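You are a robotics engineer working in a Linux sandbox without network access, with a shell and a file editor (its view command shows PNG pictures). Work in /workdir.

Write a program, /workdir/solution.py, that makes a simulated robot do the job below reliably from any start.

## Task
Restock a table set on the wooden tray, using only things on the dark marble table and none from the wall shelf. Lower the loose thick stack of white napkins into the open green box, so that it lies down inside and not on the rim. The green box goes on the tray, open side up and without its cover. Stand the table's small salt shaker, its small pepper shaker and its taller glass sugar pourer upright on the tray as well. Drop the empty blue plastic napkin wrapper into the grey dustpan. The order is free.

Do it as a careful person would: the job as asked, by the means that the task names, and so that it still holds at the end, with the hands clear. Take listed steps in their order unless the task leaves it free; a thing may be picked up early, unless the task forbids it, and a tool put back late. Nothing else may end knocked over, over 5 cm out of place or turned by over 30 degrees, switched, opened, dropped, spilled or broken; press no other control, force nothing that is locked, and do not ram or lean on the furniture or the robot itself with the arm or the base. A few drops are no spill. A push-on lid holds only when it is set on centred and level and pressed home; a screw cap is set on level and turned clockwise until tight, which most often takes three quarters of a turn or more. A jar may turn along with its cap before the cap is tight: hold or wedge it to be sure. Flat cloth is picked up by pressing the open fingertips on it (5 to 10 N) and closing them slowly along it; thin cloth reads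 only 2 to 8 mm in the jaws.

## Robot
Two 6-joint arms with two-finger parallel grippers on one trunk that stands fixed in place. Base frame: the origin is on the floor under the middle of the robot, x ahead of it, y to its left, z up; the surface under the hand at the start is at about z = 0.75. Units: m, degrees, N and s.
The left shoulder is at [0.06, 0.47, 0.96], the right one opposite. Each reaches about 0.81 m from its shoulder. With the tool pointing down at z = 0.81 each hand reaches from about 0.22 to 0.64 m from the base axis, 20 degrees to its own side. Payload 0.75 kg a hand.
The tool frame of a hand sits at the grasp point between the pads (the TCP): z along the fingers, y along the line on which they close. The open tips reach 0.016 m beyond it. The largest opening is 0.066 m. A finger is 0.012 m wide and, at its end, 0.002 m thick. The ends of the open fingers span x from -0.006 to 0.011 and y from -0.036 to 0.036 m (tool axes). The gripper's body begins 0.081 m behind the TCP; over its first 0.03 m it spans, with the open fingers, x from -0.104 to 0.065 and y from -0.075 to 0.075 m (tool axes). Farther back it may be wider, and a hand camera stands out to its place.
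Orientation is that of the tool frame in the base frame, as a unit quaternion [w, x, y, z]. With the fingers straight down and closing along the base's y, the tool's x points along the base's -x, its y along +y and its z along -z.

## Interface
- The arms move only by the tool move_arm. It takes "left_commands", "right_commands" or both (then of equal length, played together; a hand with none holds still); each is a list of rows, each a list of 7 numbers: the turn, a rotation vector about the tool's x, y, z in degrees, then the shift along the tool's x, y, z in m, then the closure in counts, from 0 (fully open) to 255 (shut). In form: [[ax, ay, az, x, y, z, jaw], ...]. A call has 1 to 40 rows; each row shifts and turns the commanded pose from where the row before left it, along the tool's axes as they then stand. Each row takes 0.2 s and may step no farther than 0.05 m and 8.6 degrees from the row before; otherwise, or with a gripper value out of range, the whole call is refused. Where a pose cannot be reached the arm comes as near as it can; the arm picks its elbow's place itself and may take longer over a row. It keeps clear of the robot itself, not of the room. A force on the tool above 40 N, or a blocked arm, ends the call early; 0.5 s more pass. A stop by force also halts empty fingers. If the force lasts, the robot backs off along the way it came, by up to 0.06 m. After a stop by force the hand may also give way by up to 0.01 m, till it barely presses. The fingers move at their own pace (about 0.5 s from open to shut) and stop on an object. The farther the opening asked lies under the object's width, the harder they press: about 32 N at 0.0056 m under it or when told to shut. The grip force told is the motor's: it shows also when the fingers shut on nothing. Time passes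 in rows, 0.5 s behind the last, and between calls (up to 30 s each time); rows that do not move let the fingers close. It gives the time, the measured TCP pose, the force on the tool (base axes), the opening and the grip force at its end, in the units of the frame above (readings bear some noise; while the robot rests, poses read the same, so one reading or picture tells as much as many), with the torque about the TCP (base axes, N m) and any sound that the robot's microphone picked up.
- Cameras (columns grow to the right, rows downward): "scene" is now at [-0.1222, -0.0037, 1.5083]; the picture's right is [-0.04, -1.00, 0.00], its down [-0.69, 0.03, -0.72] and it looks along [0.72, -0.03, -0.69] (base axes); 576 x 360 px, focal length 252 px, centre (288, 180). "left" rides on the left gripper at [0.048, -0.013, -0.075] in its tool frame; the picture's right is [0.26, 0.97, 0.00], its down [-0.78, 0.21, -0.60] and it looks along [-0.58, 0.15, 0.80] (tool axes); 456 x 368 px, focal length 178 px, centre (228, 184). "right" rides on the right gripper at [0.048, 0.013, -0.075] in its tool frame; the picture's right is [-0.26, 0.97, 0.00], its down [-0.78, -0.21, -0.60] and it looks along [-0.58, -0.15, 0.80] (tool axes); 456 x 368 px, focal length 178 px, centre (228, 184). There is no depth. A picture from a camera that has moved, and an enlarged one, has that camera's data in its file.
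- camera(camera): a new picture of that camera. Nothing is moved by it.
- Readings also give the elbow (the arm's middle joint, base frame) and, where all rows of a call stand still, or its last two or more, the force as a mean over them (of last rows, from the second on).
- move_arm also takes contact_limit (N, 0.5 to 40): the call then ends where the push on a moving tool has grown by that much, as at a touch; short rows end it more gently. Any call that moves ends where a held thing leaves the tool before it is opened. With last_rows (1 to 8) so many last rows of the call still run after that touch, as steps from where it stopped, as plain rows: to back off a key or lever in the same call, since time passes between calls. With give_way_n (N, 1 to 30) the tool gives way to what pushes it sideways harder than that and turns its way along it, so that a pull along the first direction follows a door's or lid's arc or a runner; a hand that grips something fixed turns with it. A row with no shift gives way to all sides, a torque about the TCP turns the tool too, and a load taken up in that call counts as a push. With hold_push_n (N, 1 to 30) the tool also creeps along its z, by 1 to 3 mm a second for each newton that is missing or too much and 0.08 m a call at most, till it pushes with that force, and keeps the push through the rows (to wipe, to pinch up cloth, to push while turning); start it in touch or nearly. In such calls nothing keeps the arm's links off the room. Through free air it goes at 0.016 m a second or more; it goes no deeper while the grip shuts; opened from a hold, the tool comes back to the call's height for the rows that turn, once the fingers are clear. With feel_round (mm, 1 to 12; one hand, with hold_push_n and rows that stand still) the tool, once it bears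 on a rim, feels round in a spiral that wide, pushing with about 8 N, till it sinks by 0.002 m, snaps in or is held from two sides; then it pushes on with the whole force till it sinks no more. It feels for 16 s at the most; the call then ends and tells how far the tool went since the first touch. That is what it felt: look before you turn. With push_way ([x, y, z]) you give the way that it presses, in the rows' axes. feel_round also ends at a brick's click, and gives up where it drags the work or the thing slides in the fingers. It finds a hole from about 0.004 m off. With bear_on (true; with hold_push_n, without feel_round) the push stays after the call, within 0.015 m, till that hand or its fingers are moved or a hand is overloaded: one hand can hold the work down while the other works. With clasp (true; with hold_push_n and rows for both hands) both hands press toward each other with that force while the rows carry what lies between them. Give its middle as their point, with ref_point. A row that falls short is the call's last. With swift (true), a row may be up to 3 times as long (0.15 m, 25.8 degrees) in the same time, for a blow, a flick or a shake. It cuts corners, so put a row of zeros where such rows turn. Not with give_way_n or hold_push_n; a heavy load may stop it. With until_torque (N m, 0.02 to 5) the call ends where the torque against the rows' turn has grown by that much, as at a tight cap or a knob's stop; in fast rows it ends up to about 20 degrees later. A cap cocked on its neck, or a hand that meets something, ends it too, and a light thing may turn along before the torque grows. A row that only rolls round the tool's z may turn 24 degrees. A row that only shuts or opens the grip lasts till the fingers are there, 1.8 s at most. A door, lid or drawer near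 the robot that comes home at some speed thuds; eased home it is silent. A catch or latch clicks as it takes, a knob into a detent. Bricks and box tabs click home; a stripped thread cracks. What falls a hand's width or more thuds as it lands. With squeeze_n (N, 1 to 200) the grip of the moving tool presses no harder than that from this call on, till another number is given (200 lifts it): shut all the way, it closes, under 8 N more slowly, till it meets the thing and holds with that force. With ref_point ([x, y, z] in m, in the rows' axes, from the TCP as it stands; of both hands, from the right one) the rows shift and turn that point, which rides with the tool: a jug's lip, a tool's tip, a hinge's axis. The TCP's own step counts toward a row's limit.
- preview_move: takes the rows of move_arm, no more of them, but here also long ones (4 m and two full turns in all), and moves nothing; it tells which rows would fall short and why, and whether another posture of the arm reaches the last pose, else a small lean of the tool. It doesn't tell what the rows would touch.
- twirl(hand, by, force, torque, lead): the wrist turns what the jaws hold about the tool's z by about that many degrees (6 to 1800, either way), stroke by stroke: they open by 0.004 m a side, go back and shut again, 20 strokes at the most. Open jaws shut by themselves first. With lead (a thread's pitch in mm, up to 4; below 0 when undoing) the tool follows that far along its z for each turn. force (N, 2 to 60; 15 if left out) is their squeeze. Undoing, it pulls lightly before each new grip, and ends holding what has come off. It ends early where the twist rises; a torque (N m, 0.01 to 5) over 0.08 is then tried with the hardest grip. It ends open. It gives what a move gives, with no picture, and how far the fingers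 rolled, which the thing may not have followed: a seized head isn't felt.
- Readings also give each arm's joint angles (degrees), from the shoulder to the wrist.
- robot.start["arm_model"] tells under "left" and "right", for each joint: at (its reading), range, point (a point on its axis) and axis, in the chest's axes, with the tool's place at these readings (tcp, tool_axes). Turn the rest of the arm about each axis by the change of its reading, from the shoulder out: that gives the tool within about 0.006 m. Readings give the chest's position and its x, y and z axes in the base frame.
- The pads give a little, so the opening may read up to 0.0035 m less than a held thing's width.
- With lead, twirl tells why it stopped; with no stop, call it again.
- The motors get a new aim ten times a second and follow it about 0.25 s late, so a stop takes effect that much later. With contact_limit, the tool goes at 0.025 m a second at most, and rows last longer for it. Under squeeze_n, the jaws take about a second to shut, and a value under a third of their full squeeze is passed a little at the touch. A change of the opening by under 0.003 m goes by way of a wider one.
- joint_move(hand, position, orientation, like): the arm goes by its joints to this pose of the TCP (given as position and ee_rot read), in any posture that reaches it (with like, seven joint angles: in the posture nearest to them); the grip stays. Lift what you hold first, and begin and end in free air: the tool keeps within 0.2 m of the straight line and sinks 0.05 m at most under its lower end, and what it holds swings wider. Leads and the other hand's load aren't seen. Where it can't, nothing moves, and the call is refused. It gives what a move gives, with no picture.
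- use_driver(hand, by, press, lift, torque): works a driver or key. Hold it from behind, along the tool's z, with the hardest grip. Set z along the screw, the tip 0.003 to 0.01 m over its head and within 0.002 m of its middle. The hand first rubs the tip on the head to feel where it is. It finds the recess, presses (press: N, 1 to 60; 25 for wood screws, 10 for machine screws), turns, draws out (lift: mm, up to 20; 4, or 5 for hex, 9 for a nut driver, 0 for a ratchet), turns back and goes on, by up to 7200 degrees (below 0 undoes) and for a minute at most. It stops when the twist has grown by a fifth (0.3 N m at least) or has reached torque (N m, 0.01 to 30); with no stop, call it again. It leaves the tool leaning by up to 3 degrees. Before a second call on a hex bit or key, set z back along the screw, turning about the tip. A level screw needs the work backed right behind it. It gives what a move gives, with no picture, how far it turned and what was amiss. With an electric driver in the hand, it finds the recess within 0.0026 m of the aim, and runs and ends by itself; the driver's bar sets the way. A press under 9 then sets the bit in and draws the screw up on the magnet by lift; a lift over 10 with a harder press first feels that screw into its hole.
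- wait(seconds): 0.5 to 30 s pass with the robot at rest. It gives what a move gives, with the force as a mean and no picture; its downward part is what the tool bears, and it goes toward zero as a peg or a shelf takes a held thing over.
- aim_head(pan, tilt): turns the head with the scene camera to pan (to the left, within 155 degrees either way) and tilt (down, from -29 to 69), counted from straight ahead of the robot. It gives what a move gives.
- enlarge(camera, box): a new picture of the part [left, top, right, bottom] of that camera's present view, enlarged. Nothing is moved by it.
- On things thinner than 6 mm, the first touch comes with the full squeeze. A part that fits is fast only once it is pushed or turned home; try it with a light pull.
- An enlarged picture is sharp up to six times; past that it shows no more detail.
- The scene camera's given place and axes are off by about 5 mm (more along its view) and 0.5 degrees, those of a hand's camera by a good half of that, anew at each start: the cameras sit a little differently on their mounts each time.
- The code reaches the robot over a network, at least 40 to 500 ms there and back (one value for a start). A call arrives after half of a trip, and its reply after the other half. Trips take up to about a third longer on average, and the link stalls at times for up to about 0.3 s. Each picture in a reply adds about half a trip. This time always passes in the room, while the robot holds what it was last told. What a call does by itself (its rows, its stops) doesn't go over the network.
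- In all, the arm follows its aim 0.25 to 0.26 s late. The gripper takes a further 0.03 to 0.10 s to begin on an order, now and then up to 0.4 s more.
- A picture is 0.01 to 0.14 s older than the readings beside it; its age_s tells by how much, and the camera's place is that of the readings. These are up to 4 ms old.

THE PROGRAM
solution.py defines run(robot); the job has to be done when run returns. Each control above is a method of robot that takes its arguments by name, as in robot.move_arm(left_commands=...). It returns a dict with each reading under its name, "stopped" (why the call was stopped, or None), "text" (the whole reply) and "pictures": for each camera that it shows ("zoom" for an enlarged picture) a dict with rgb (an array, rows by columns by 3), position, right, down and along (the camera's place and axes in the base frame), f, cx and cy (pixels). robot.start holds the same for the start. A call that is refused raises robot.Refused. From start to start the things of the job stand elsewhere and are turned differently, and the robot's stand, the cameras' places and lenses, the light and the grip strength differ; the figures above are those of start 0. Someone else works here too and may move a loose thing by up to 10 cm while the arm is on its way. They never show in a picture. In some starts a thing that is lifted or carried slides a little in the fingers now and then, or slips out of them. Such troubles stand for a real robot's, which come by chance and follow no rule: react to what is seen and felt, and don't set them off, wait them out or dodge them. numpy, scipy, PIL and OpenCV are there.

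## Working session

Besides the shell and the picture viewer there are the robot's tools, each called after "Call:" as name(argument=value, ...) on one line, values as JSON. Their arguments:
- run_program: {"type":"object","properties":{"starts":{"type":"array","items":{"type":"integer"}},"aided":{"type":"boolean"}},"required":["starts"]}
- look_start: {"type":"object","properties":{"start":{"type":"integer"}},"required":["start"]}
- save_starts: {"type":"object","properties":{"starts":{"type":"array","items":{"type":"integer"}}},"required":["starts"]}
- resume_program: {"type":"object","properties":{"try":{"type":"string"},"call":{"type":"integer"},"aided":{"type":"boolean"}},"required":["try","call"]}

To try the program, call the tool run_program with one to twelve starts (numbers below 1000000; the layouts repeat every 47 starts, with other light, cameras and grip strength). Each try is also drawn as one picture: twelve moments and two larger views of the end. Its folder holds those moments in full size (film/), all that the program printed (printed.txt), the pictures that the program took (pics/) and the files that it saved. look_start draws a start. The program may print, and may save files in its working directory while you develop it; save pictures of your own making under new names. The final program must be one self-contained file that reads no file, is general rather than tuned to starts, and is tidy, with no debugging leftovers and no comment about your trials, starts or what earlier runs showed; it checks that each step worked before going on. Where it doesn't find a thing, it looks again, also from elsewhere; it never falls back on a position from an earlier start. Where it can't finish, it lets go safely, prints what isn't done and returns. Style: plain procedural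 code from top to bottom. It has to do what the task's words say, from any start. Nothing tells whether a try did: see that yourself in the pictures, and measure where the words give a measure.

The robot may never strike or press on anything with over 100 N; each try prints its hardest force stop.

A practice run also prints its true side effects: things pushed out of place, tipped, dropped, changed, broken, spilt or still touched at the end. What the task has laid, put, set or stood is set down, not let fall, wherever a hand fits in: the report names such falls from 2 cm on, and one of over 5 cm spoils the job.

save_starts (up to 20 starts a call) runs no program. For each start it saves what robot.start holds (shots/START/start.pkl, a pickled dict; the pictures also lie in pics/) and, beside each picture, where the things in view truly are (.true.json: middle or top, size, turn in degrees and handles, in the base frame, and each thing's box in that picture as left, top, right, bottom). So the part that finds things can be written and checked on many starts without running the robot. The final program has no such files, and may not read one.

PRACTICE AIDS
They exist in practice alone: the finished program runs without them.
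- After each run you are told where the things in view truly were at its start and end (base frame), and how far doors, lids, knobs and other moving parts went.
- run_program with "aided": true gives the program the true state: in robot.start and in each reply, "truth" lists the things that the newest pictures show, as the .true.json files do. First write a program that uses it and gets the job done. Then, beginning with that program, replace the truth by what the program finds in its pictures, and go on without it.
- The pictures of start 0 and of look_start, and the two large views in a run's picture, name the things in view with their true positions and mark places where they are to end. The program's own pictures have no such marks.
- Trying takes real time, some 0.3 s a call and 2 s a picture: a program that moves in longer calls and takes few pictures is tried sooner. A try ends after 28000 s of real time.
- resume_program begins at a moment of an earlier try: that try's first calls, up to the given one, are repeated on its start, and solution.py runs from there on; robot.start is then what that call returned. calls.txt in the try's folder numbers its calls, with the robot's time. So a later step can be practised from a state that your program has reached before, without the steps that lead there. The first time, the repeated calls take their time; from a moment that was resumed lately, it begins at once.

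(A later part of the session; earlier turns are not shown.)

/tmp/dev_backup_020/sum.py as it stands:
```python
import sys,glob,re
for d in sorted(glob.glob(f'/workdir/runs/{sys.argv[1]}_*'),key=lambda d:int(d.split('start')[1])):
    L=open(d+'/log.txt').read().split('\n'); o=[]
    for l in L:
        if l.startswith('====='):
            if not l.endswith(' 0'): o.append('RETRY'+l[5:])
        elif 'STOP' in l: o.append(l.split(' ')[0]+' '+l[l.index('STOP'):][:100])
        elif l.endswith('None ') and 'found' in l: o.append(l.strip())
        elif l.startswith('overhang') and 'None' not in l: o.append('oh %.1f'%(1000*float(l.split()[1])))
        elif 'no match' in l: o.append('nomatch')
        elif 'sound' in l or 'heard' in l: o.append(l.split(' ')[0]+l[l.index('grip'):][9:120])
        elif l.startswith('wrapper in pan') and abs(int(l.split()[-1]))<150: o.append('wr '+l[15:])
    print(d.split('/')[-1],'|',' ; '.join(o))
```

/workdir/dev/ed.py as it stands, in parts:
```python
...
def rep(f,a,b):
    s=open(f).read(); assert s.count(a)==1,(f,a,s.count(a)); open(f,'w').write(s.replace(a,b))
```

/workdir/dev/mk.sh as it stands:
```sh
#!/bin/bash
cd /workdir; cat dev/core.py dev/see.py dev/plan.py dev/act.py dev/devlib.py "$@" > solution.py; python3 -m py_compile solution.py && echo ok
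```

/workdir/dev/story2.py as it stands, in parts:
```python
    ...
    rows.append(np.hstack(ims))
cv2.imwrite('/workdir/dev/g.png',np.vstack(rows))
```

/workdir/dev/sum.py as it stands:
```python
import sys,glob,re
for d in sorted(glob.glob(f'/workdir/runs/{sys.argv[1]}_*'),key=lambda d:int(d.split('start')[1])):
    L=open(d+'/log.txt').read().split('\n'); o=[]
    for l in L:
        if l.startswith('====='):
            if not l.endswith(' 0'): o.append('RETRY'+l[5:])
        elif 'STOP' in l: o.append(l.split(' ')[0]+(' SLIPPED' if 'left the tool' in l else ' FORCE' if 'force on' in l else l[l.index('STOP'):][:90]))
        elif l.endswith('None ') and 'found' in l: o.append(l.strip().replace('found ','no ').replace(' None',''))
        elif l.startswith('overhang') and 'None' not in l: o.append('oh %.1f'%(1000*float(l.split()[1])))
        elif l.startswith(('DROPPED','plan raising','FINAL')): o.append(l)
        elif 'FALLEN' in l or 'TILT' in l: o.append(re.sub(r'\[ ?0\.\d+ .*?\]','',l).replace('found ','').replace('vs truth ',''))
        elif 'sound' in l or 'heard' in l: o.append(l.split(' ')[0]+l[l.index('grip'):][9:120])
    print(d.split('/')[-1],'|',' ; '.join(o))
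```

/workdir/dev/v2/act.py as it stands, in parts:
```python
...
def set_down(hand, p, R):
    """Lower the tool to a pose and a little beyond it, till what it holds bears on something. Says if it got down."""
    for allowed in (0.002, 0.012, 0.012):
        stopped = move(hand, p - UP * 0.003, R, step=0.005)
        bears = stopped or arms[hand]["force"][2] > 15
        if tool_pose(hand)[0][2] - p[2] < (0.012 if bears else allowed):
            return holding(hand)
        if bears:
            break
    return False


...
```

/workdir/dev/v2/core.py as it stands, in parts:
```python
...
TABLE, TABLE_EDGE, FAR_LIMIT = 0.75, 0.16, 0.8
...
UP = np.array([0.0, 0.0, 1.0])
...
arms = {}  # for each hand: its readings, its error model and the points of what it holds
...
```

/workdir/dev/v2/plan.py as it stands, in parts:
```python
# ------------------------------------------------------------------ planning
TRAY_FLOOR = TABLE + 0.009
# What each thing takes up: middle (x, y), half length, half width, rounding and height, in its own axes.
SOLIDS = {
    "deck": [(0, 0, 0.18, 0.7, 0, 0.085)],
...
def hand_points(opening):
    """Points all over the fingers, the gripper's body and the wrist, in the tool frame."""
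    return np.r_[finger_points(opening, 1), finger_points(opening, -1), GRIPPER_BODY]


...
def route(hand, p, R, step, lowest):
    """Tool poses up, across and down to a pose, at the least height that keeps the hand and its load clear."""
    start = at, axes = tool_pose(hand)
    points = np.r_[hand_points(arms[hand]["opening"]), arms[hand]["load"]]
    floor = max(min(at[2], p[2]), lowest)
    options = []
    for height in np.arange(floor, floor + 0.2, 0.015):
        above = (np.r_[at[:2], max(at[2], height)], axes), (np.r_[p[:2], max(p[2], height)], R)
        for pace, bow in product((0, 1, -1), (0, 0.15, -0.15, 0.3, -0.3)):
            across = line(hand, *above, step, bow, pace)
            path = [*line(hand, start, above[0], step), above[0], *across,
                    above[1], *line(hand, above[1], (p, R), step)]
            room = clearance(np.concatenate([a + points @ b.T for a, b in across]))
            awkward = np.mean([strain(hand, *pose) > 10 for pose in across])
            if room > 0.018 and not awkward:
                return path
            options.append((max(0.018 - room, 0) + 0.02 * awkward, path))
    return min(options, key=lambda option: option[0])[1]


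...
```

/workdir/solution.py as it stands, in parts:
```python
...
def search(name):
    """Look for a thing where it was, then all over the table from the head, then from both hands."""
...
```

Call:
resume_program(try="050_start2001", call=106, aided=true)

```text
start 2001: the program ran to its end; ended at 224 s after 1 calls; force stops 0; side effects: salt is still touched; picture: runs/052_start2001/film.png
truly, at the start (base frame, m): napkin stack middle [0.42, 0.23, 0.767]; spare napkin box top [0.339, 0.097, 0.753], turned -1.0 degrees; spare napkin box middle [0.339, 0.097, 0.78], turned -1.0 degrees; tray top [0.643, -0.093, 0.759], turned 94.0 degrees; salt shaker middle [0.298, -0.094, 0.794], turned -61.0 degrees; pepper shaker middle [0.314, -0.265, 0.794], turned -61.0 degrees; sugar pourer middle [0.428, -0.298, 0.817], turned 85.0 degrees; napkin wrapper middle [0.583, 0.471, 0.763]; dustpan top [0.65, 0.24, 0.755], turned 0.0 degrees
truly, at the end (base frame, m): napkin stack middle [0.42, 0.23, 0.767]; spare napkin box top [0.339, 0.097, 0.753], turned -1.0 degrees; spare napkin box middle [0.339, 0.097, 0.78], turned -1.0 degrees; tray top [0.643, -0.093, 0.759], turned 94.0 degrees; salt shaker middle [0.627, -0.13, 0.803], turned -168.0 degrees; pepper shaker middle [0.314, -0.265, 0.794], turned -61.0 degrees; sugar pourer middle [0.693, -0.204, 0.826], turned 37.0 degrees; napkin wrapper middle [0.66, 0.23, 0.768]; dustpan top [0.65, 0.24, 0.755], turned 0.0 degrees; wooden tray middle [0.643, -0.093, 0.781], turned 94.0 degrees; spare napkin box base middle [0.87, -0.1, 0.757], turned -90.0 degrees; standing paper napkin middle [0.649, -0.44, 0.84], its own corners [[0.648, -0.408, 0.79], [0.653, -0.472, 0.79], [0.655, -0.482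, 0.888], [0.642, -0.398, 0.888]], 8% lying open; full napkin box middle [0.65, -0.44, 0.785], turned -82.0 degrees; napkin box middle [0.93, 0.05, 0.78], turned -90.0 degrees; dustpan middle [0.612, 0.24, 0.782], turned 0.0 degrees
{'right_position': [0.6334, -0.146, 0.8393], 'right_contact_force': [-2.4, 0.1, 12.1], 'right_opening': 0.0322, 'stopped': None}
[('tray', None, None), ('salt shaker', [0.627, -0.13, 0.803], 0), ('wooden tray', [0.643, -0.093, 0.781], 0)]
[('tray', None, None), ('salt shaker', [0.627, -0.13, 0.803], 0), ('wooden tray', [0.643, -0.093, 0.781], 0)]
```

Call:
resume_program(try="050_start2001", call=107, aided=true)

```text
start 2001: the program ran to its end; ended at 226 s after 1 calls; force stops 0; side effects: salt is still touched; picture: runs/053_start2001/film.png
truly, at the start (base frame, m): napkin stack middle [0.42, 0.23, 0.767]; spare napkin box top [0.339, 0.097, 0.753], turned -1.0 degrees; spare napkin box middle [0.339, 0.097, 0.78], turned -1.0 degrees; tray top [0.643, -0.093, 0.759], turned 94.0 degrees; salt shaker middle [0.298, -0.094, 0.794], turned -61.0 degrees; pepper shaker middle [0.314, -0.265, 0.794], turned -61.0 degrees; sugar pourer middle [0.428, -0.298, 0.817], turned 85.0 degrees; napkin wrapper middle [0.583, 0.471, 0.763]; dustpan top [0.65, 0.24, 0.755], turned 0.0 degrees
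truly, at the end (base frame, m): napkin stack middle [0.42, 0.23, 0.767]; spare napkin box top [0.339, 0.097, 0.753], turned -1.0 degrees; spare napkin box middle [0.339, 0.097, 0.78], turned -1.0 degrees; tray top [0.643, -0.093, 0.759], turned 94.0 degrees; salt shaker middle [0.627, -0.13, 0.803], turned -168.0 degrees; pepper shaker middle [0.314, -0.265, 0.794], turned -61.0 degrees; sugar pourer middle [0.693, -0.204, 0.826], turned 37.0 degrees; napkin wrapper middle [0.66, 0.23, 0.768]; dustpan top [0.65, 0.24, 0.755], turned 0.0 degrees; wooden tray middle [0.643, -0.093, 0.781], turned 94.0 degrees; spare napkin box base middle [0.87, -0.1, 0.757], turned -90.0 degrees; standing paper napkin middle [0.649, -0.44, 0.84], its own corners [[0.648, -0.408, 0.79], [0.653, -0.472, 0.79], [0.655, -0.482, 0.888], [0.642, -0.398, 0.888]], 8% lying open; full napkin box middle [0.65, -0.44, 0.785], turned -82.0 degrees; napkin box middle [0.93, 0.05, 0.78], turned -90.0 degrees; dustpan middle [0.612, 0.24, 0.782], turned 0.0 degrees
{'right_position': [0.6337, -0.146, 0.8391], 'right_contact_force': [-1.5, -2.2, 18.8], 'right_opening': 0.0322, 'stopped': None}
[('tray', None, None), ('salt shaker', [0.627, -0.13, 0.803], 0), ('wooden tray', [0.643, -0.093, 0.781], 0)]
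[('tray', None, None), ('salt shaker', [0.627, -0.13, 0.803], 0), ('wooden tray', [0.643, -0.093, 0.781], 0)]
```

```bash
cd /workdir; cp dev/solution_v2.py solution.py
```

```text
(no output)
```

```bash
cd /workdir; python3 - <<'E'
import glob,re,collections
n=0; c=collections.Counter(); tries=0; ex=[]
for f in sorted(glob.glob('runs/0[2-5]*/log.txt')):
    L=open(f).read().split('\n')
    if not any(l.startswith('===== box') for l in L): continue
    src=open(f.replace('log.txt','solution.py')).read()
    if 'DROPPED' in src: continue
    tries+=1; cur=None; k=0
    for l in L:
        if l.startswith('====='): cur=l.split()[1]
        if 'left the tool' in l:
            c[cur]+=1; k+=1
            ex.append((f.split('/')[1],cur,re.search(r'row (\d+)',l).group(1),re.search(r'p=\[(.*?)\]',l).group(1)))
    n+=k>0
print(tries,n,c)
for e in ex: print(*e)
E
cat dev/exp_drop.py
```

```text
104 16 Counter({'pepper': 10, 'salt': 5, 'pourer': 4})
020_start6 salt 8  0.352  -0.1656  0.8824
021_start12 pepper 8  0.3573 -0.3117  0.8818
021_start15 pourer 10  0.522  -0.3695  0.9522
028_start15 pepper 8  0.387  -0.2706  0.8632
029_start16 pourer 11  0.3098 -0.3629  0.908 
029_start16 salt 8  0.2453 -0.1735  0.9088
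029_start24 salt 9  0.3651 -0.0413  0.8762
032_start25 pepper 9  0.2223 -0.1953  0.9229
032_start6 salt 8  0.32   -0.1579  0.8786
034_start484 pepper 9  0.3166 -0.2885  0.8665
034_start485 pepper 11  0.4299 -0.2201  0.869 
035_start486 pourer 10  0.3094 -0.3359  0.9304
035_start486 pourer 8  0.2618 -0.347   0.9309
035_start492 pepper 14  0.493  -0.1636  0.8873
047_start15 pepper 9  0.397  -0.2538  0.8684
047_start15 pepper 8  0.39   -0.2679  0.8604
047_start19 salt 16  0.5376 -0.1941  0.8738
047_start27 pepper 8  0.3812 -0.2414  0.8662
049_start15 pepper 11  0.4225 -0.2157  0.869 
import os
_travel=travel; _hold_as=hold_as
def hold_as(hand,name,held):
    DEV['held']=name; _hold_as(hand,name,held)
def travel(hand,p,R,step=0.04,lowest=0.0,opening=None):
    name=DEV.get('held')
    if len(arms[hand]['load']) and name in DEV['drop']:
        share=DEV['drop'].pop(name); path=route(hand,np.asarray(p,float),R,step,lowest)
        if share is None: share=np.random.default_rng(int(abs(p[0])*1e6)).uniform(.15,.9)
        k=max(2,int(len(path)*share))
        follow(hand,path[:k]); arms[hand]['jaw']=0; follow(hand,(path[k:]+path[-1:]*3)[:3]); set_jaws(hand,0)
        log('DROPPED',name,round(share,2)); devshot('dropped',floor_under(tool_pose(hand)[0]))
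        return 'dropped'
    return _travel(hand,p,R,step,lowest,opening)
```

```bash
cd /workdir; python3 - <<'E'
import glob,re,collections,numpy as np
rows=[]
for f in sorted(glob.glob('runs/0[2-5]*/log.txt')):
    L=open(f).read().split('\n')
    if 'DROPPED' in open(f.replace('log.txt','solution.py')).read(): continue
    cur=None; lean=None
    for i,l in enumerate(L):
        if l.startswith('====='): cur=l.split()[1]; lean=None
        m=re.match(r'plan (pourer|salt|pepper) \S+ \[\s*(\S+)',l)
        if m: lean=float(m.group(2))
        if lean is not None and 'jaws' in l and float(re.search(r'grip=(\S+)',l).group(1))>20:
            o=float(re.search(r'open=(\S+)',l).group(1)); z=float(re.search(r'p=\[(.*?)\]',l).group(1).split()[2]); g=float(re.search(r'grip=(\S+)',l).group(1))
            nxt=[x for x in L[i+1:i+6] if ' p=[' in x][:2]
            slip=any('left the tool' in x for x in nxt); o2=float(re.search(r'open=(\S+)',nxt[0]).group(1)) if nxt else 0
            rows.append((cur,lean,o,z,g,slip,o2,f.split('/')[1])); lean=None
for kind in(('salt','pepper'),('pourer',)):
    R=[r for r in rows if r[0] in kind]
    print(kind,len(R))
    for lean in sorted({r[1] for r in R}):
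        ok=[r for r in R if r[1]==lean and not r[5]]; bad=[r for r in R if r[1]==lean and r[5]]
        print('  lean',lean,'n',len(ok)+len(bad),'slips',len(bad),'ok opening pct',np.percentile([r[2] for r in ok],[5,25,50,75,95]).round(4) if ok else '', 'bad',[(r[2],round(r[4])) for r in bad])
E
```

```text
('salt', 'pepper') 216
  lean 0.0 n 20 slips 2 ok opening pct [0.0346 0.0349 0.0349 0.035  0.0354] bad [(0.0351, 26), (0.0353, 33)]
  lean 10.0 n 98 slips 8 ok opening pct [0.0348 0.035  0.0351 0.0353 0.0355] bad [(0.0353, 33), (0.0352, 32), (0.0352, 30), (0.0354, 33), (0.0353, 28), (0.035, 30), (0.0351, 31), (0.0352, 30)]
  lean 20.0 n 36 slips 3 ok opening pct [0.0348 0.0349 0.0352 0.0353 0.0356] bad [(0.0351, 30), (0.0351, 21), (0.0348, 33)]
  lean 30.0 n 31 slips 1 ok opening pct [0.0342 0.0347 0.035  0.0353 0.0356] bad [(0.035, 32)]
  lean 40.0 n 27 slips 1 ok opening pct [0.0332 0.0336 0.0343 0.0347 0.0349] bad [(0.0336, 33)]
  lean 50.0 n 4 slips 0 ok opening pct [0.0048 0.0241 0.0324 0.0332 0.0342] bad []
('pourer',) 106
  lean 10.0 n 2 slips 0 ok opening pct [0.0535 0.0535 0.0536 0.0536 0.0536] bad []
  lean 20.0 n 3 slips 0 ok opening pct [0.053  0.0532 0.0534 0.0534 0.0535] bad []
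  lean 30.0 n 29 slips 0 ok opening pct [0.0529 0.0534 0.0536 0.0539 0.054 ] bad []
  lean 40.0 n 46 slips 4 ok opening pct [0.052  0.0527 0.053  0.0532 0.0536] bad [(0.053, 30), (0.0535, 27), (0.0529, 32), (0.053, 33)]
  lean 50.0 n 18 slips 0 ok opening pct [0.0514 0.0521 0.0527 0.0531 0.0535] bad []
  lean 60.0 n 8 slips 0 ok opening pct [0.0516 0.0522 0.0526 0.053  0.0532] bad []
```

```bash
cd /workdir; python3 - <<'E'
import sys; sys.path.insert(0,'/workdir/dev')
from ed import *
f='dev/plan.py'
rep(f,'TRAY_FLOOR = TABLE + 0.009\n','TRAY_FLOOR = TABLE + 0.009\nSLIDE = 0.02  # how far a carried thing may have slid down in the fingers\n')
rep(f,'''    points = np.r_[hand_points(arms[hand]["opening"]), arms[hand]["load"]]
''','''    points = np.r_[hand_points(arms[hand]["opening"]), arms[hand]["load"], arms[hand]["load"] - SLIDE / 2 * UP @ axes]
''')
f='dev/act.py'
rep(f,'for allowed in (0.002, 0.012, 0.012):','for allowed in (0.002, SLIDE, SLIDE):')
rep(f,'(0.012 if bears else allowed)','(SLIDE if bears else allowed)')
E
bash dev/mk.sh; cat > dev/chk.py <<'E'
# true end state from a DEV log needs aid; this one reads the printed report instead
import sys,glob
for d in sorted(glob.glob(f'/workdir/runs/{sys.argv[1]}_*')): print(d.split('/')[-1],open(d+'/printed.txt').read()[-200:].strip())
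E
python3 -c "print([(s,s%47) for s in range(3008,3020)])"
```

```text
ok
[(3008, 0), (3009, 1), (3010, 2), (3011, 3), (3012, 4), (3013, 5), (3014, 6), (3015, 7), (3016, 8), (3017, 9), (3018, 10), (3019, 11)]
```

Call:
run_program(starts=[3008,3009,3010,3011,3012,3013,3014,3015,3016,3017,3018,3019])

```text
start 3008: the program ran to its end; ended at 307 s after 184 calls; force stops 0; side effects: none; picture: runs/054_start3008/film.png
truly, at the start (base frame, m): napkin stack middle [0.42, 0.23, 0.767]; spare napkin box top [0.347, -0.019, 0.753], turned -45.0 degrees; spare napkin box middle [0.347, -0.019, 0.78], turned -45.0 degrees; tray top [0.618, -0.134, 0.759], turned 90.0 degrees; salt shaker middle [0.397, -0.159, 0.794], turned -65.0 degrees; pepper shaker middle [0.29, -0.282, 0.794], turned 42.0 degrees; sugar pourer middle [0.457, -0.476, 0.817], turned 107.0 degrees; napkin wrapper middle [0.583, 0.471, 0.763]; dustpan top [0.65, 0.24, 0.755], turned 0.0 degrees; wooden tray middle [0.618, -0.134, 0.781], turned 90.0 degrees
truly, at the end (base frame, m): napkin stack middle [0.585, -0.075, 0.778]; spare napkin box top [0.586, -0.077, 0.762], turned -164.0 degrees; spare napkin box middle [0.586, -0.077, 0.789], turned -164.0 degrees; tray top [0.618, -0.134, 0.759], turned 90.0 degrees; salt shaker middle [0.601, -0.175, 0.803], turned -167.0 degrees; pepper shaker middle [0.559, -0.249, 0.803], turned 81.0 degrees; sugar pourer middle [0.661, -0.25, 0.826], turned 57.0 degrees; napkin wrapper middle [0.645, 0.229, 0.77]; dustpan top [0.65, 0.24, 0.755], turned 0.0 degrees
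All done.

start 3009: the program ran to its end; ended at 317 s after 190 calls; force stops 0; side effects: none; picture: runs/054_start3009/film.png
truly, at the start (base frame, m): napkin stack middle [0.42, 0.23, 0.767]; spare napkin box top [0.305, 0.08, 0.753], turned 111.0 degrees; spare napkin box middle [0.305, 0.08, 0.78], turned 111.0 degrees; tray top [0.628, -0.083, 0.759], turned -99.0 degrees; salt shaker middle [0.327, -0.101, 0.794], turned -36.0 degrees; pepper shaker middle [0.387, -0.238, 0.794], turned -163.0 degrees; sugar pourer middle [0.466, -0.389, 0.817], turned -18.0 degrees; napkin wrapper middle [0.583, 0.471, 0.763]; dustpan top [0.68, 0.265, 0.755], turned 0.0 degrees; wooden tray middle [0.628, -0.083, 0.781], turned -99.0 degrees; dustpan middle [0.642, 0.265, 0.782], turned 0.0 degrees
truly, at the end (base frame, m): napkin stack middle [0.598, -0.014, 0.778]; spare napkin box top [0.598, -0.015, 0.762], turned -9.0 degrees; spare napkin box middle [0.598, -0.015, 0.789], turned -9.0 degrees; tray top [0.628, -0.083, 0.759], turned -99.0 degrees; salt shaker middle [0.627, -0.121, 0.803], turned -31.0 degrees; pepper shaker middle [0.55, -0.186, 0.803], turned -153.0 degrees; sugar pourer middle [0.672, -0.206, 0.826], turned -96.0 degrees; napkin wrapper middle [0.693, 0.258, 0.769]; dustpan top [0.68, 0.265, 0.755], turned 0.0 degrees
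All done.

start 3010: the program ran to its end; ended at 255 s after 181 calls; force stops 0; side effects: none; picture: runs/054_start3010/film.png
truly, at the start (base frame, m): napkin stack middle [0.37, 0.23, 0.767]; spare napkin box top [0.328, -0.005, 0.753], turned 75.0 degrees; spare napkin box middle [0.328, -0.005, 0.78], turned 75.0 degrees; tray top [0.567, -0.103, 0.759], turned 93.0 degrees; salt shaker middle [0.36, -0.243, 0.794], turned 46.0 degrees; pepper shaker middle [0.281, -0.133, 0.794], turned -23.0 degrees; sugar pourer middle [0.32, -0.332, 0.817], turned 99.0 degrees; napkin wrapper middle [0.533, 0.471, 0.763]; dustpan top [0.6, 0.24, 0.755], turned 0.0 degrees; wooden tray middle [0.567, -0.103, 0.781], turned 93.0 degrees; dustpan middle [0.562, 0.24, 0.782], turned 0.0 degrees
truly, at the end (base frame, m): napkin stack middle [0.535, -0.032, 0.778]; spare napkin box top [0.531, -0.029, 0.762], turned 93.0 degrees; spare napkin box middle [0.531, -0.029, 0.789], turned 93.0 degrees; tray top [0.567, -0.103, 0.759], turned 93.0 degrees; salt shaker middle [0.568, -0.14, 0.803], turned -65.0 degrees; pepper shaker middle [0.506, -0.22, 0.803], turned -80.0 degrees; sugar pourer middle [0.635, -0.213, 0.826], turned 6.0 degrees; napkin wrapper middle [0.602, 0.237, 0.767]; dustpan top [0.6, 0.24, 0.755], turned 0.0 degrees; standing paper napkin middle [0.599, -0.44, 0.84], its own corners [[0.598, -0.408, 0.79], [0.603, -0.472, 0.79], [0.605, -0.482, 0.888], [0.592, -0.398, 0.888]], 8% lying open
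All done.

start 3011: the program ran to its end; ended at 348 s after 206 calls; force stops 0; side effects: none; picture: runs/054_start3011/film.png
truly, at the start (base frame, m): napkin stack middle [0.32, 0.23, 0.767]; spare napkin box top [0.264, 0.037, 0.753], turned 6.0 degrees; spare napkin box middle [0.264, 0.037, 0.78], turned 6.0 degrees; tray top [0.51, -0.09, 0.759], turned -90.0 degrees; salt shaker middle [0.287, -0.087, 0.794], turned -157.0 degrees; pepper shaker middle [0.292, -0.194, 0.794], turned -121.0 degrees; sugar pourer middle [0.207, -0.329, 0.817], turned 84.0 degrees; napkin wrapper middle [0.483, 0.471, 0.763]; dustpan top [0.55, 0.24, 0.755], turned 0.0 degrees; standing paper napkin middle [0.549, -0.44, 0.84], its own corners [[0.548, -0.408, 0.79], [0.553, -0.472, 0.79], [0.555, -0.482, 0.888], [0.542, -0.398, 0.888]], 8% lying open; full napkin box middle [0.55, -0.44, 0.785], turned -82.0 degrees; full napkin box base middle [0.55, -0.44, 0.757], turned -82.0 degrees; open paper napkin middle [0.54, -0.68, 0.751], its own corners [[0.443, -0.568, 0.75], [0.428, -0.777, 0.75], [0.637, -0.792, 0.75], [0.652, -0.583, 0.75]], 100% lying open
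truly, at the end (base frame, m): napkin stack middle [0.469, 0.003, 0.778]; spare napkin box top [0.467, 0.001, 0.762], turned -90.0 degrees; spare napkin box middle [0.467, 0.001, 0.789], turned -90.0 degrees; tray top [0.51, -0.09, 0.759], turned -90.0 degrees; salt shaker middle [0.554, -0.202, 0.803], turned 172.0 degrees; pepper shaker middle [0.447, -0.183, 0.803], turned -119.0 degrees; sugar pourer middle [0.558, -0.104, 0.826], turned 166.0 degrees; napkin wrapper middle [0.56, 0.237, 0.765]; dustpan top [0.55, 0.24, 0.755], turned 0.0 degrees; standing paper napkin middle [0.549, -0.44, 0.84], its own corners [[0.548, -0.408, 0.79], [0.553, -0.472, 0.79], [0.555, -0.482, 0.888], [0.542, -0.398, 0.888]], 8% lying open; full napkin box middle [0.55, -0.44, 0.785], turned -82.0 degrees
All done.

start 3012: the program ran to its end; ended at 357 s after 183 calls; force stops 0; side effects: none; picture: runs/054_start3012/film.png
truly, at the start (base frame, m): napkin stack middle [0.42, 0.23, 0.767]; spare napkin box top [0.319, 0.069, 0.753], turned 117.0 degrees; spare napkin box middle [0.319, 0.069, 0.78], turned 117.0 degrees; tray top [0.612, -0.156, 0.759], turned 94.0 degrees; salt shaker middle [0.273, -0.155, 0.794], turned 58.0 degrees; pepper shaker middle [0.331, -0.26, 0.794], turned 9.0 degrees; sugar pourer middle [0.369, -0.347, 0.817], turned -110.0 degrees; napkin wrapper middle [0.583, 0.471, 0.763]; dustpan top [0.65, 0.24, 0.755], turned 0.0 degrees; wooden tray middle [0.612, -0.156, 0.781], turned 94.0 degrees; standing paper napkin middle [0.649, -0.44, 0.84], its own corners [[0.648, -0.408, 0.79], [0.653, -0.472, 0.79], [0.655, -0.482, 0.888], [0.642, -0.398, 0.888]], 8% lying open; dustpan middle [0.612, 0.24, 0.782], turned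 0.0 degrees; full napkin box middle [0.65, -0.44, 0.785], turned -82.0 degrees
truly, at the end (base frame, m): napkin stack middle [0.564, -0.064, 0.778]; spare napkin box top [0.563, -0.065, 0.762], turned 95.0 degrees; spare napkin box middle [0.563, -0.065, 0.789], turned 95.0 degrees; tray top [0.612, -0.156, 0.759], turned 94.0 degrees; salt shaker middle [0.645, -0.271, 0.803], turned 96.0 degrees; pepper shaker middle [0.559, -0.257, 0.803], turned -50.0 degrees; sugar pourer middle [0.639, -0.176, 0.826], turned 180.0 degrees; napkin wrapper middle [0.652, 0.234, 0.773]; dustpan top [0.65, 0.24, 0.755], turned 0.0 degrees
All done.

start 3013: the program ran to its end; ended at 271 s after 183 calls; force stops 0; side effects: none; picture: runs/054_start3013/film.png
truly, at the start (base frame, m): napkin stack middle [0.37, 0.28, 0.767]; spare napkin box top [0.344, 0.045, 0.753], turned 104.0 degrees; spare napkin box middle [0.344, 0.045, 0.78], turned 104.0 degrees; tray top [0.56, -0.091, 0.759], turned 89.0 degrees; salt shaker middle [0.346, -0.127, 0.794], turned -37.0 degrees; pepper shaker middle [0.237, -0.11, 0.794], turned 165.0 degrees; sugar pourer middle [0.317, -0.329, 0.817], turned 70.0 degrees; napkin wrapper middle [0.533, 0.521, 0.763]; dustpan top [0.639, 0.307, 0.755], turned -1.0 degrees; wooden tray middle [0.56, -0.091, 0.781], turned 89.0 degrees
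truly, at the end (base frame, m): napkin stack middle [0.535, -0.018, 0.778]; spare napkin box top [0.533, -0.015, 0.762], turned 87.0 degrees; spare napkin box middle [0.533, -0.015, 0.789], turned 87.0 degrees; tray top [0.56, -0.091, 0.759], turned 89.0 degrees; salt shaker middle [0.56, -0.127, 0.803], turned -143.0 degrees; pepper shaker middle [0.498, -0.203, 0.803], turned -152.0 degrees; sugar pourer middle [0.622, -0.205, 0.826], turned -23.0 degrees; napkin wrapper middle [0.653, 0.299, 0.768]; dustpan top [0.639, 0.307, 0.755], turned -1.0 degrees
All done.

start 3014: the program ran to its end; ended at 278 s after 183 calls; force stops 0; side effects: none; picture: runs/054_start3014/film.png
truly, at the start (base frame, m): napkin stack middle [0.32, 0.23, 0.767]; spare napkin box top [0.249, 0.017, 0.753], turned -90.0 degrees; spare napkin box middle [0.249, 0.017, 0.78], turned -90.0 degrees; tray top [0.547, -0.142, 0.759], turned 86.0 degrees; salt shaker middle [0.302, -0.149, 0.794], turned 154.0 degrees; pepper shaker middle [0.225, -0.347, 0.794], turned 56.0 degrees; sugar pourer middle [0.365, -0.461, 0.817], turned 162.0 degrees; napkin wrapper middle [0.483, 0.471, 0.763]; dustpan top [0.55, 0.24, 0.755], turned 0.0 degrees; wooden tray middle [0.547, -0.142, 0.781], turned 86.0 degrees; dustpan middle [0.512, 0.24, 0.782], turned 0.0 degrees; standing paper napkin middle [0.549, -0.44, 0.84], its own corners [[0.548, -0.408, 0.79], [0.553, -0.472, 0.79], [0.555, -0.482, 0.888], [0.542, -0.398, 0.888]], 8% lying open; full napkin box middle [0.55, -0.44, 0.785], turned -82.0 degrees
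truly, at the end (base frame, m): napkin stack middle [0.513, -0.052, 0.778]; spare napkin box top [0.513, -0.049, 0.762], turned 175.0 degrees; spare napkin box middle [0.513, -0.049, 0.789], turned 175.0 degrees; tray top [0.547, -0.142, 0.759], turned 86.0 degrees; salt shaker middle [0.605, -0.26, 0.803], turned 107.0 degrees; pepper shaker middle [0.477, -0.251, 0.803], turned 78.0 degrees; sugar pourer middle [0.567, -0.164, 0.826], turned 100.0 degrees; napkin wrapper middle [0.561, 0.239, 0.767]; dustpan top [0.55, 0.24, 0.755], turned 0.0 degrees; standing paper napkin middle [0.549, -0.44, 0.84], its own corners [[0.548, -0.408, 0.79], [0.553, -0.472, 0.79], [0.555, -0.482, 0.888], [0.542, -0.398, 0.888]], 8% lying open; full napkin box middle [0.55, -0.44, 0.785], turned -82.0 degrees
All done.

start 3015: the program ran to its end; ended at 306 s after 182 calls; force stops 0; side effects: none; picture: runs/054_start3015/film.png
truly, at the start (base frame, m): napkin stack middle [0.37, 0.23, 0.767]; spare napkin box top [0.296, 0.044, 0.753], turned 88.0 degrees; spare napkin box middle [0.296, 0.044, 0.78], turned 88.0 degrees; tray top [0.56, -0.09, 0.759], turned -90.0 degrees; salt shaker middle [0.306, -0.11, 0.794], turned -172.0 degrees; pepper shaker middle [0.311, -0.193, 0.794], turned 174.0 degrees; sugar pourer middle [0.444, -0.406, 0.817], turned -15.0 degrees; napkin wrapper middle [0.533, 0.471, 0.763]; dustpan top [0.6, 0.24, 0.755], turned 0.0 degrees; dustpan middle [0.562, 0.24, 0.782], turned 0.0 degrees; wooden tray middle [0.56, -0.09, 0.781], turned -90.0 degrees
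truly, at the end (base frame, m): napkin stack middle [0.524, -0.001, 0.778]; spare napkin box top [0.522, 0.002, 0.762], turned 0.0 degrees; spare napkin box middle [0.522, 0.002, 0.789], turned 0.0 degrees; tray top [0.56, -0.09, 0.759], turned -90.0 degrees; salt shaker middle [0.606, -0.206, 0.803], turned -79.0 degrees; pepper shaker middle [0.5, -0.186, 0.803], turned -171.0 degrees; sugar pourer middle [0.578, -0.112, 0.826], turned 54.0 degrees; napkin wrapper middle [0.595, 0.234, 0.767]; dustpan top [0.6, 0.24, 0.755], turned 0.0 degrees; standing paper napkin middle [0.599, -0.44, 0.84], its own corners [[0.598, -0.408, 0.79], [0.603, -0.472, 0.79], [0.605, -0.482, 0.888], [0.592, -0.398, 0.888]], 8% lying open
All done.

start 3016: the program ran to its end; ended at 267 s after 184 calls; force stops 0; side effects: none; picture: runs/054_start3016/film.png
truly, at the start (base frame, m): napkin stack middle [0.42, 0.23, 0.767]; spare napkin box top [0.355, 0.096, 0.753], turned 15.0 degrees; spare napkin box middle [0.355, 0.096, 0.78], turned 15.0 degrees; tray top [0.61, -0.09, 0.759], turned -90.0 degrees; salt shaker middle [0.376, -0.074, 0.794], turned -80.0 degrees; pepper shaker middle [0.332, -0.179, 0.794], turned 154.0 degrees; sugar pourer middle [0.327, -0.374, 0.817], turned 146.0 degrees; napkin wrapper middle [0.583, 0.471, 0.763]; dustpan top [0.65, 0.24, 0.755], turned 0.0 degrees; dustpan middle [0.612, 0.24, 0.782], turned 0.0 degrees
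truly, at the end (base frame, m): napkin stack middle [0.586, -0.013, 0.778]; spare napkin box top [0.583, -0.01, 0.762], turned 0.0 degrees; spare napkin box middle [0.583, -0.01, 0.789], turned 0.0 degrees; tray top [0.61, -0.09, 0.759], turned -90.0 degrees; salt shaker middle [0.615, -0.126, 0.803], turned -70.0 degrees; pepper shaker middle [0.547, -0.203, 0.803], turned -180.0 degrees; sugar pourer middle [0.673, -0.204, 0.826], turned 46.0 degrees; napkin wrapper middle [0.664, 0.239, 0.766]; dustpan top [0.65, 0.24, 0.755], turned 0.0 degrees
All done.

start 3017: the program ran to its end; ended at 311 s after 186 calls; force stops 0; side effects: none; picture: runs/054_start3017/film.png
truly, at the start (base frame, m): napkin stack middle [0.42, 0.23, 0.767]; spare napkin box top [0.328, 0.048, 0.753], turned 122.0 degrees; spare napkin box middle [0.328, 0.048, 0.78], turned 122.0 degrees; tray top [0.61, -0.09, 0.759], turned -90.0 degrees; salt shaker middle [0.361, -0.134, 0.794], turned -19.0 degrees; pepper shaker middle [0.31, -0.214, 0.794], turned 40.0 degrees; sugar pourer middle [0.397, -0.409, 0.817], turned 13.0 degrees; napkin wrapper middle [0.583, 0.471, 0.763]; dustpan top [0.65, 0.24, 0.755], turned 0.0 degrees; wooden tray middle [0.61, -0.09, 0.781], turned -90.0 degrees
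truly, at the end (base frame, m): napkin stack middle [0.585, -0.005, 0.778]; spare napkin box top [0.584, -0.005, 0.762], turned 91.0 degrees; spare napkin box middle [0.584, -0.005, 0.789], turned 91.0 degrees; tray top [0.61, -0.09, 0.759], turned -90.0 degrees; salt shaker middle [0.614, -0.125, 0.803], turned 40.0 degrees; pepper shaker middle [0.549, -0.202, 0.803], turned -22.0 degrees; sugar pourer middle [0.676, -0.205, 0.826], turned -19.0 degrees; napkin wrapper middle [0.665, 0.233, 0.767]; dustpan top [0.65, 0.24, 0.755], turned 0.0 degrees
All done.

start 3018: the program ran to its end; ended at 281 s after 183 calls; force stops 0; side effects: none; picture: runs/054_start3018/film.png
truly, at the start (base frame, m): napkin stack middle [0.42, 0.23, 0.767]; spare napkin box top [0.341, 0.089, 0.753], turned 61.0 degrees; spare napkin box middle [0.341, 0.089, 0.78], turned 61.0 degrees; tray top [0.617, -0.141, 0.759], turned 84.0 degrees; salt shaker middle [0.331, -0.039, 0.794], turned 72.0 degrees; pepper shaker middle [0.285, -0.291, 0.794], turned -109.0 degrees; sugar pourer middle [0.373, -0.299, 0.817], turned 180.0 degrees; napkin wrapper middle [0.583, 0.471, 0.763]; dustpan top [0.65, 0.24, 0.755], turned 0.0 degrees; wooden tray middle [0.617, -0.141, 0.781], turned 84.0 degrees; standing paper napkin middle [0.649, -0.44, 0.84], its own corners [[0.648, -0.408, 0.79], [0.653, -0.472, 0.79], [0.655, -0.482, 0.888], [0.642, -0.398, 0.888]], 8% lying open; full napkin box middle [0.65, -0.44, 0.785], turned -82.0 degrees; dustpan middle [0.612, 0.24, 0.782], turned 0.0 degrees; full napkin box base middle [0.65, -0.44, 0.757], turned -82.0 degrees
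truly, at the end (base frame, m): napkin stack middle [0.585, -0.077, 0.778]; spare napkin box top [0.583, -0.074, 0.762], turned -7.0 degrees; spare napkin box middle [0.583, -0.074, 0.789], turned -7.0 degrees; tray top [0.617, -0.141, 0.759], turned 84.0 degrees; salt shaker middle [0.619, -0.178, 0.803], turned -34.0 degrees; pepper shaker middle [0.544, -0.247, 0.803], turned -48.0 degrees; sugar pourer middle [0.671, -0.263, 0.826], turned -144.0 degrees; napkin wrapper middle [0.663, 0.232, 0.768]; dustpan top [0.65, 0.24, 0.755], turned 0.0 degrees
All done.

start 3019: the program ran to its end; ended at 277 s after 185 calls; force stops 0; side effects: none; picture: runs/054_start3019/film.png
truly, at the start (base frame, m): napkin stack middle [0.42, 0.23, 0.767]; spare napkin box top [0.352, 0.018, 0.753], turned 54.0 degrees; spare napkin box middle [0.352, 0.018, 0.78], turned 54.0 degrees; tray top [0.632, -0.106, 0.759], turned 100.0 degrees; salt shaker middle [0.28, -0.117, 0.794], turned 180.0 degrees; pepper shaker middle [0.367, -0.169, 0.794], turned -127.0 degrees; sugar pourer middle [0.326, -0.279, 0.817], turned 125.0 degrees; napkin wrapper middle [0.583, 0.471, 0.763]; dustpan top [0.65, 0.24, 0.755], turned 0.0 degrees; dustpan middle [0.612, 0.24, 0.782], turned 0.0 degrees
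truly, at the end (base frame, m): napkin stack middle [0.596, -0.049, 0.778]; spare napkin box top [0.597, -0.051, 0.762], turned -64.0 degrees; spare napkin box middle [0.597, -0.051, 0.789], turned -64.0 degrees; tray top [0.632, -0.106, 0.759], turned 100.0 degrees; salt shaker middle [0.623, -0.15, 0.803], turned -164.0 degrees; pepper shaker middle [0.592, -0.231, 0.803], turned 153.0 degrees; sugar pourer middle [0.695, -0.214, 0.826], turned 22.0 degrees; napkin wrapper middle [0.662, 0.23, 0.768]; dustpan top [0.65, 0.24, 0.755], turned 0.0 degrees
All done.
```

```bash
cd /workdir; n=$(ls runs | tail -1 | cut -c1-3); python3 dev/sum.py $n
```

```text
054_start3008 | oh -7.7 ; STOPSTOP fell short ; FINAL ; oh -9.2
054_start3009 | oh -6.6 ; FINAL ; oh -5.9
054_start3010 | oh -6.9 ; FINAL ; oh -4.7
054_start3011 | [50] no pourer hand ; [51] no pourer head ; [53] no pourer hand ; [54] no pourer head ; RETRY pourer 1 ; oh -6.2 ; FINAL ; oh -4.4
054_start3012 | oh -5.7 ; FINAL ; oh -4.2
054_start3013 | oh -6.5 ; FINAL ; oh -4.7
054_start3014 | oh -6.5 ; FINAL ; oh -3.6
054_start3015 | oh -5.5 ; FINAL ; oh -5.0
054_start3016 | oh -6.2 ; FINAL ; oh -3.3
054_start3017 | oh -6.9 ; FINAL ; oh -6.7
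054_start3018 | oh -6.5 ; FINAL ; oh -3.9
054_start3019 | oh -6.5 ; FINAL ; oh -8.4
```

```bash
cd /workdir && ls dev && wc -l dev/core.py dev/see.py dev/plan.py dev/act.py && python3 dev/sum.py 054 2>/dev/null | head -60
```

```text
act.py
act_old.py
bak
chk.py
core.py
devlib.py
ed.py
ends.py
exp1.py
exp10.py
exp11.py
exp12.py
exp13.py
exp2.py
exp3.py
exp4.py
exp5.py
exp6.py
exp7.py
exp8.py
exp9.py
exp_drop.py
final.py
g.png
g2.png
grid.py
jar_new.py
kin.py
lib.py
lines.pkl
m1.png
mk.sh
mk_surveys.py
mont.py
o.png
off.py
plan.py
reg.py
see.py
see_020.py
show.sh
solution_v1_17of17.py
solution_v2.py
story.py
story2.py
sum.py
t1.py
t2.py
t_air.py
t_cap.py
t_cap2.py
t_cap3.py
t_cap4.py
t_col.py
t_deck.py
t_elbow.py
t_fit.py
t_flip.py
t_jar2.py
t_jar3.py
t_jar4.py
t_jarset.py
t_lag.py
t_lag2.py
t_ly.py
t_lyset.py
t_mask.py
t_mc.py
t_misc.py
t_mount.py
t_plan.py
t_prof.py
t_reg.py
t_see.py
t_stk.py
t_survey.py
t_top.py
t_tray.py
tab.py
tab2.py
v1
v2
vload.py
w
  523 dev/core.py
  317 dev/see.py
  304 dev/plan.py
  536 dev/act.py
 1680 total
054_start3008 | oh -7.7 ; STOPSTOP fell short ; FINAL ; oh -9.2
054_start3009 | oh -6.6 ; FINAL ; oh -5.9
054_start3010 | oh -6.9 ; FINAL ; oh -4.7
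054_start3011 | [50] no pourer hand ; [51] no pourer head ; [53] no pourer hand ; [54] no pourer head ; RETRY pourer 1 ; oh -6.2 ; FINAL ; oh -4.4
054_start3012 | oh -5.7 ; FINAL ; oh -4.2
054_start3013 | oh -6.5 ; FINAL ; oh -4.7
054_start3014 | oh -6.5 ; FINAL ; oh -3.6
054_start3015 | oh -5.5 ; FINAL ; oh -5.0
054_start3016 | oh -6.2 ; FINAL ; oh -3.3
054_start3017 | oh -6.9 ; FINAL ; oh -6.7
054_start3018 | oh -6.5 ; FINAL ; oh -3.9
054_start3019 | oh -6.5 ; FINAL ; oh -8.4
```

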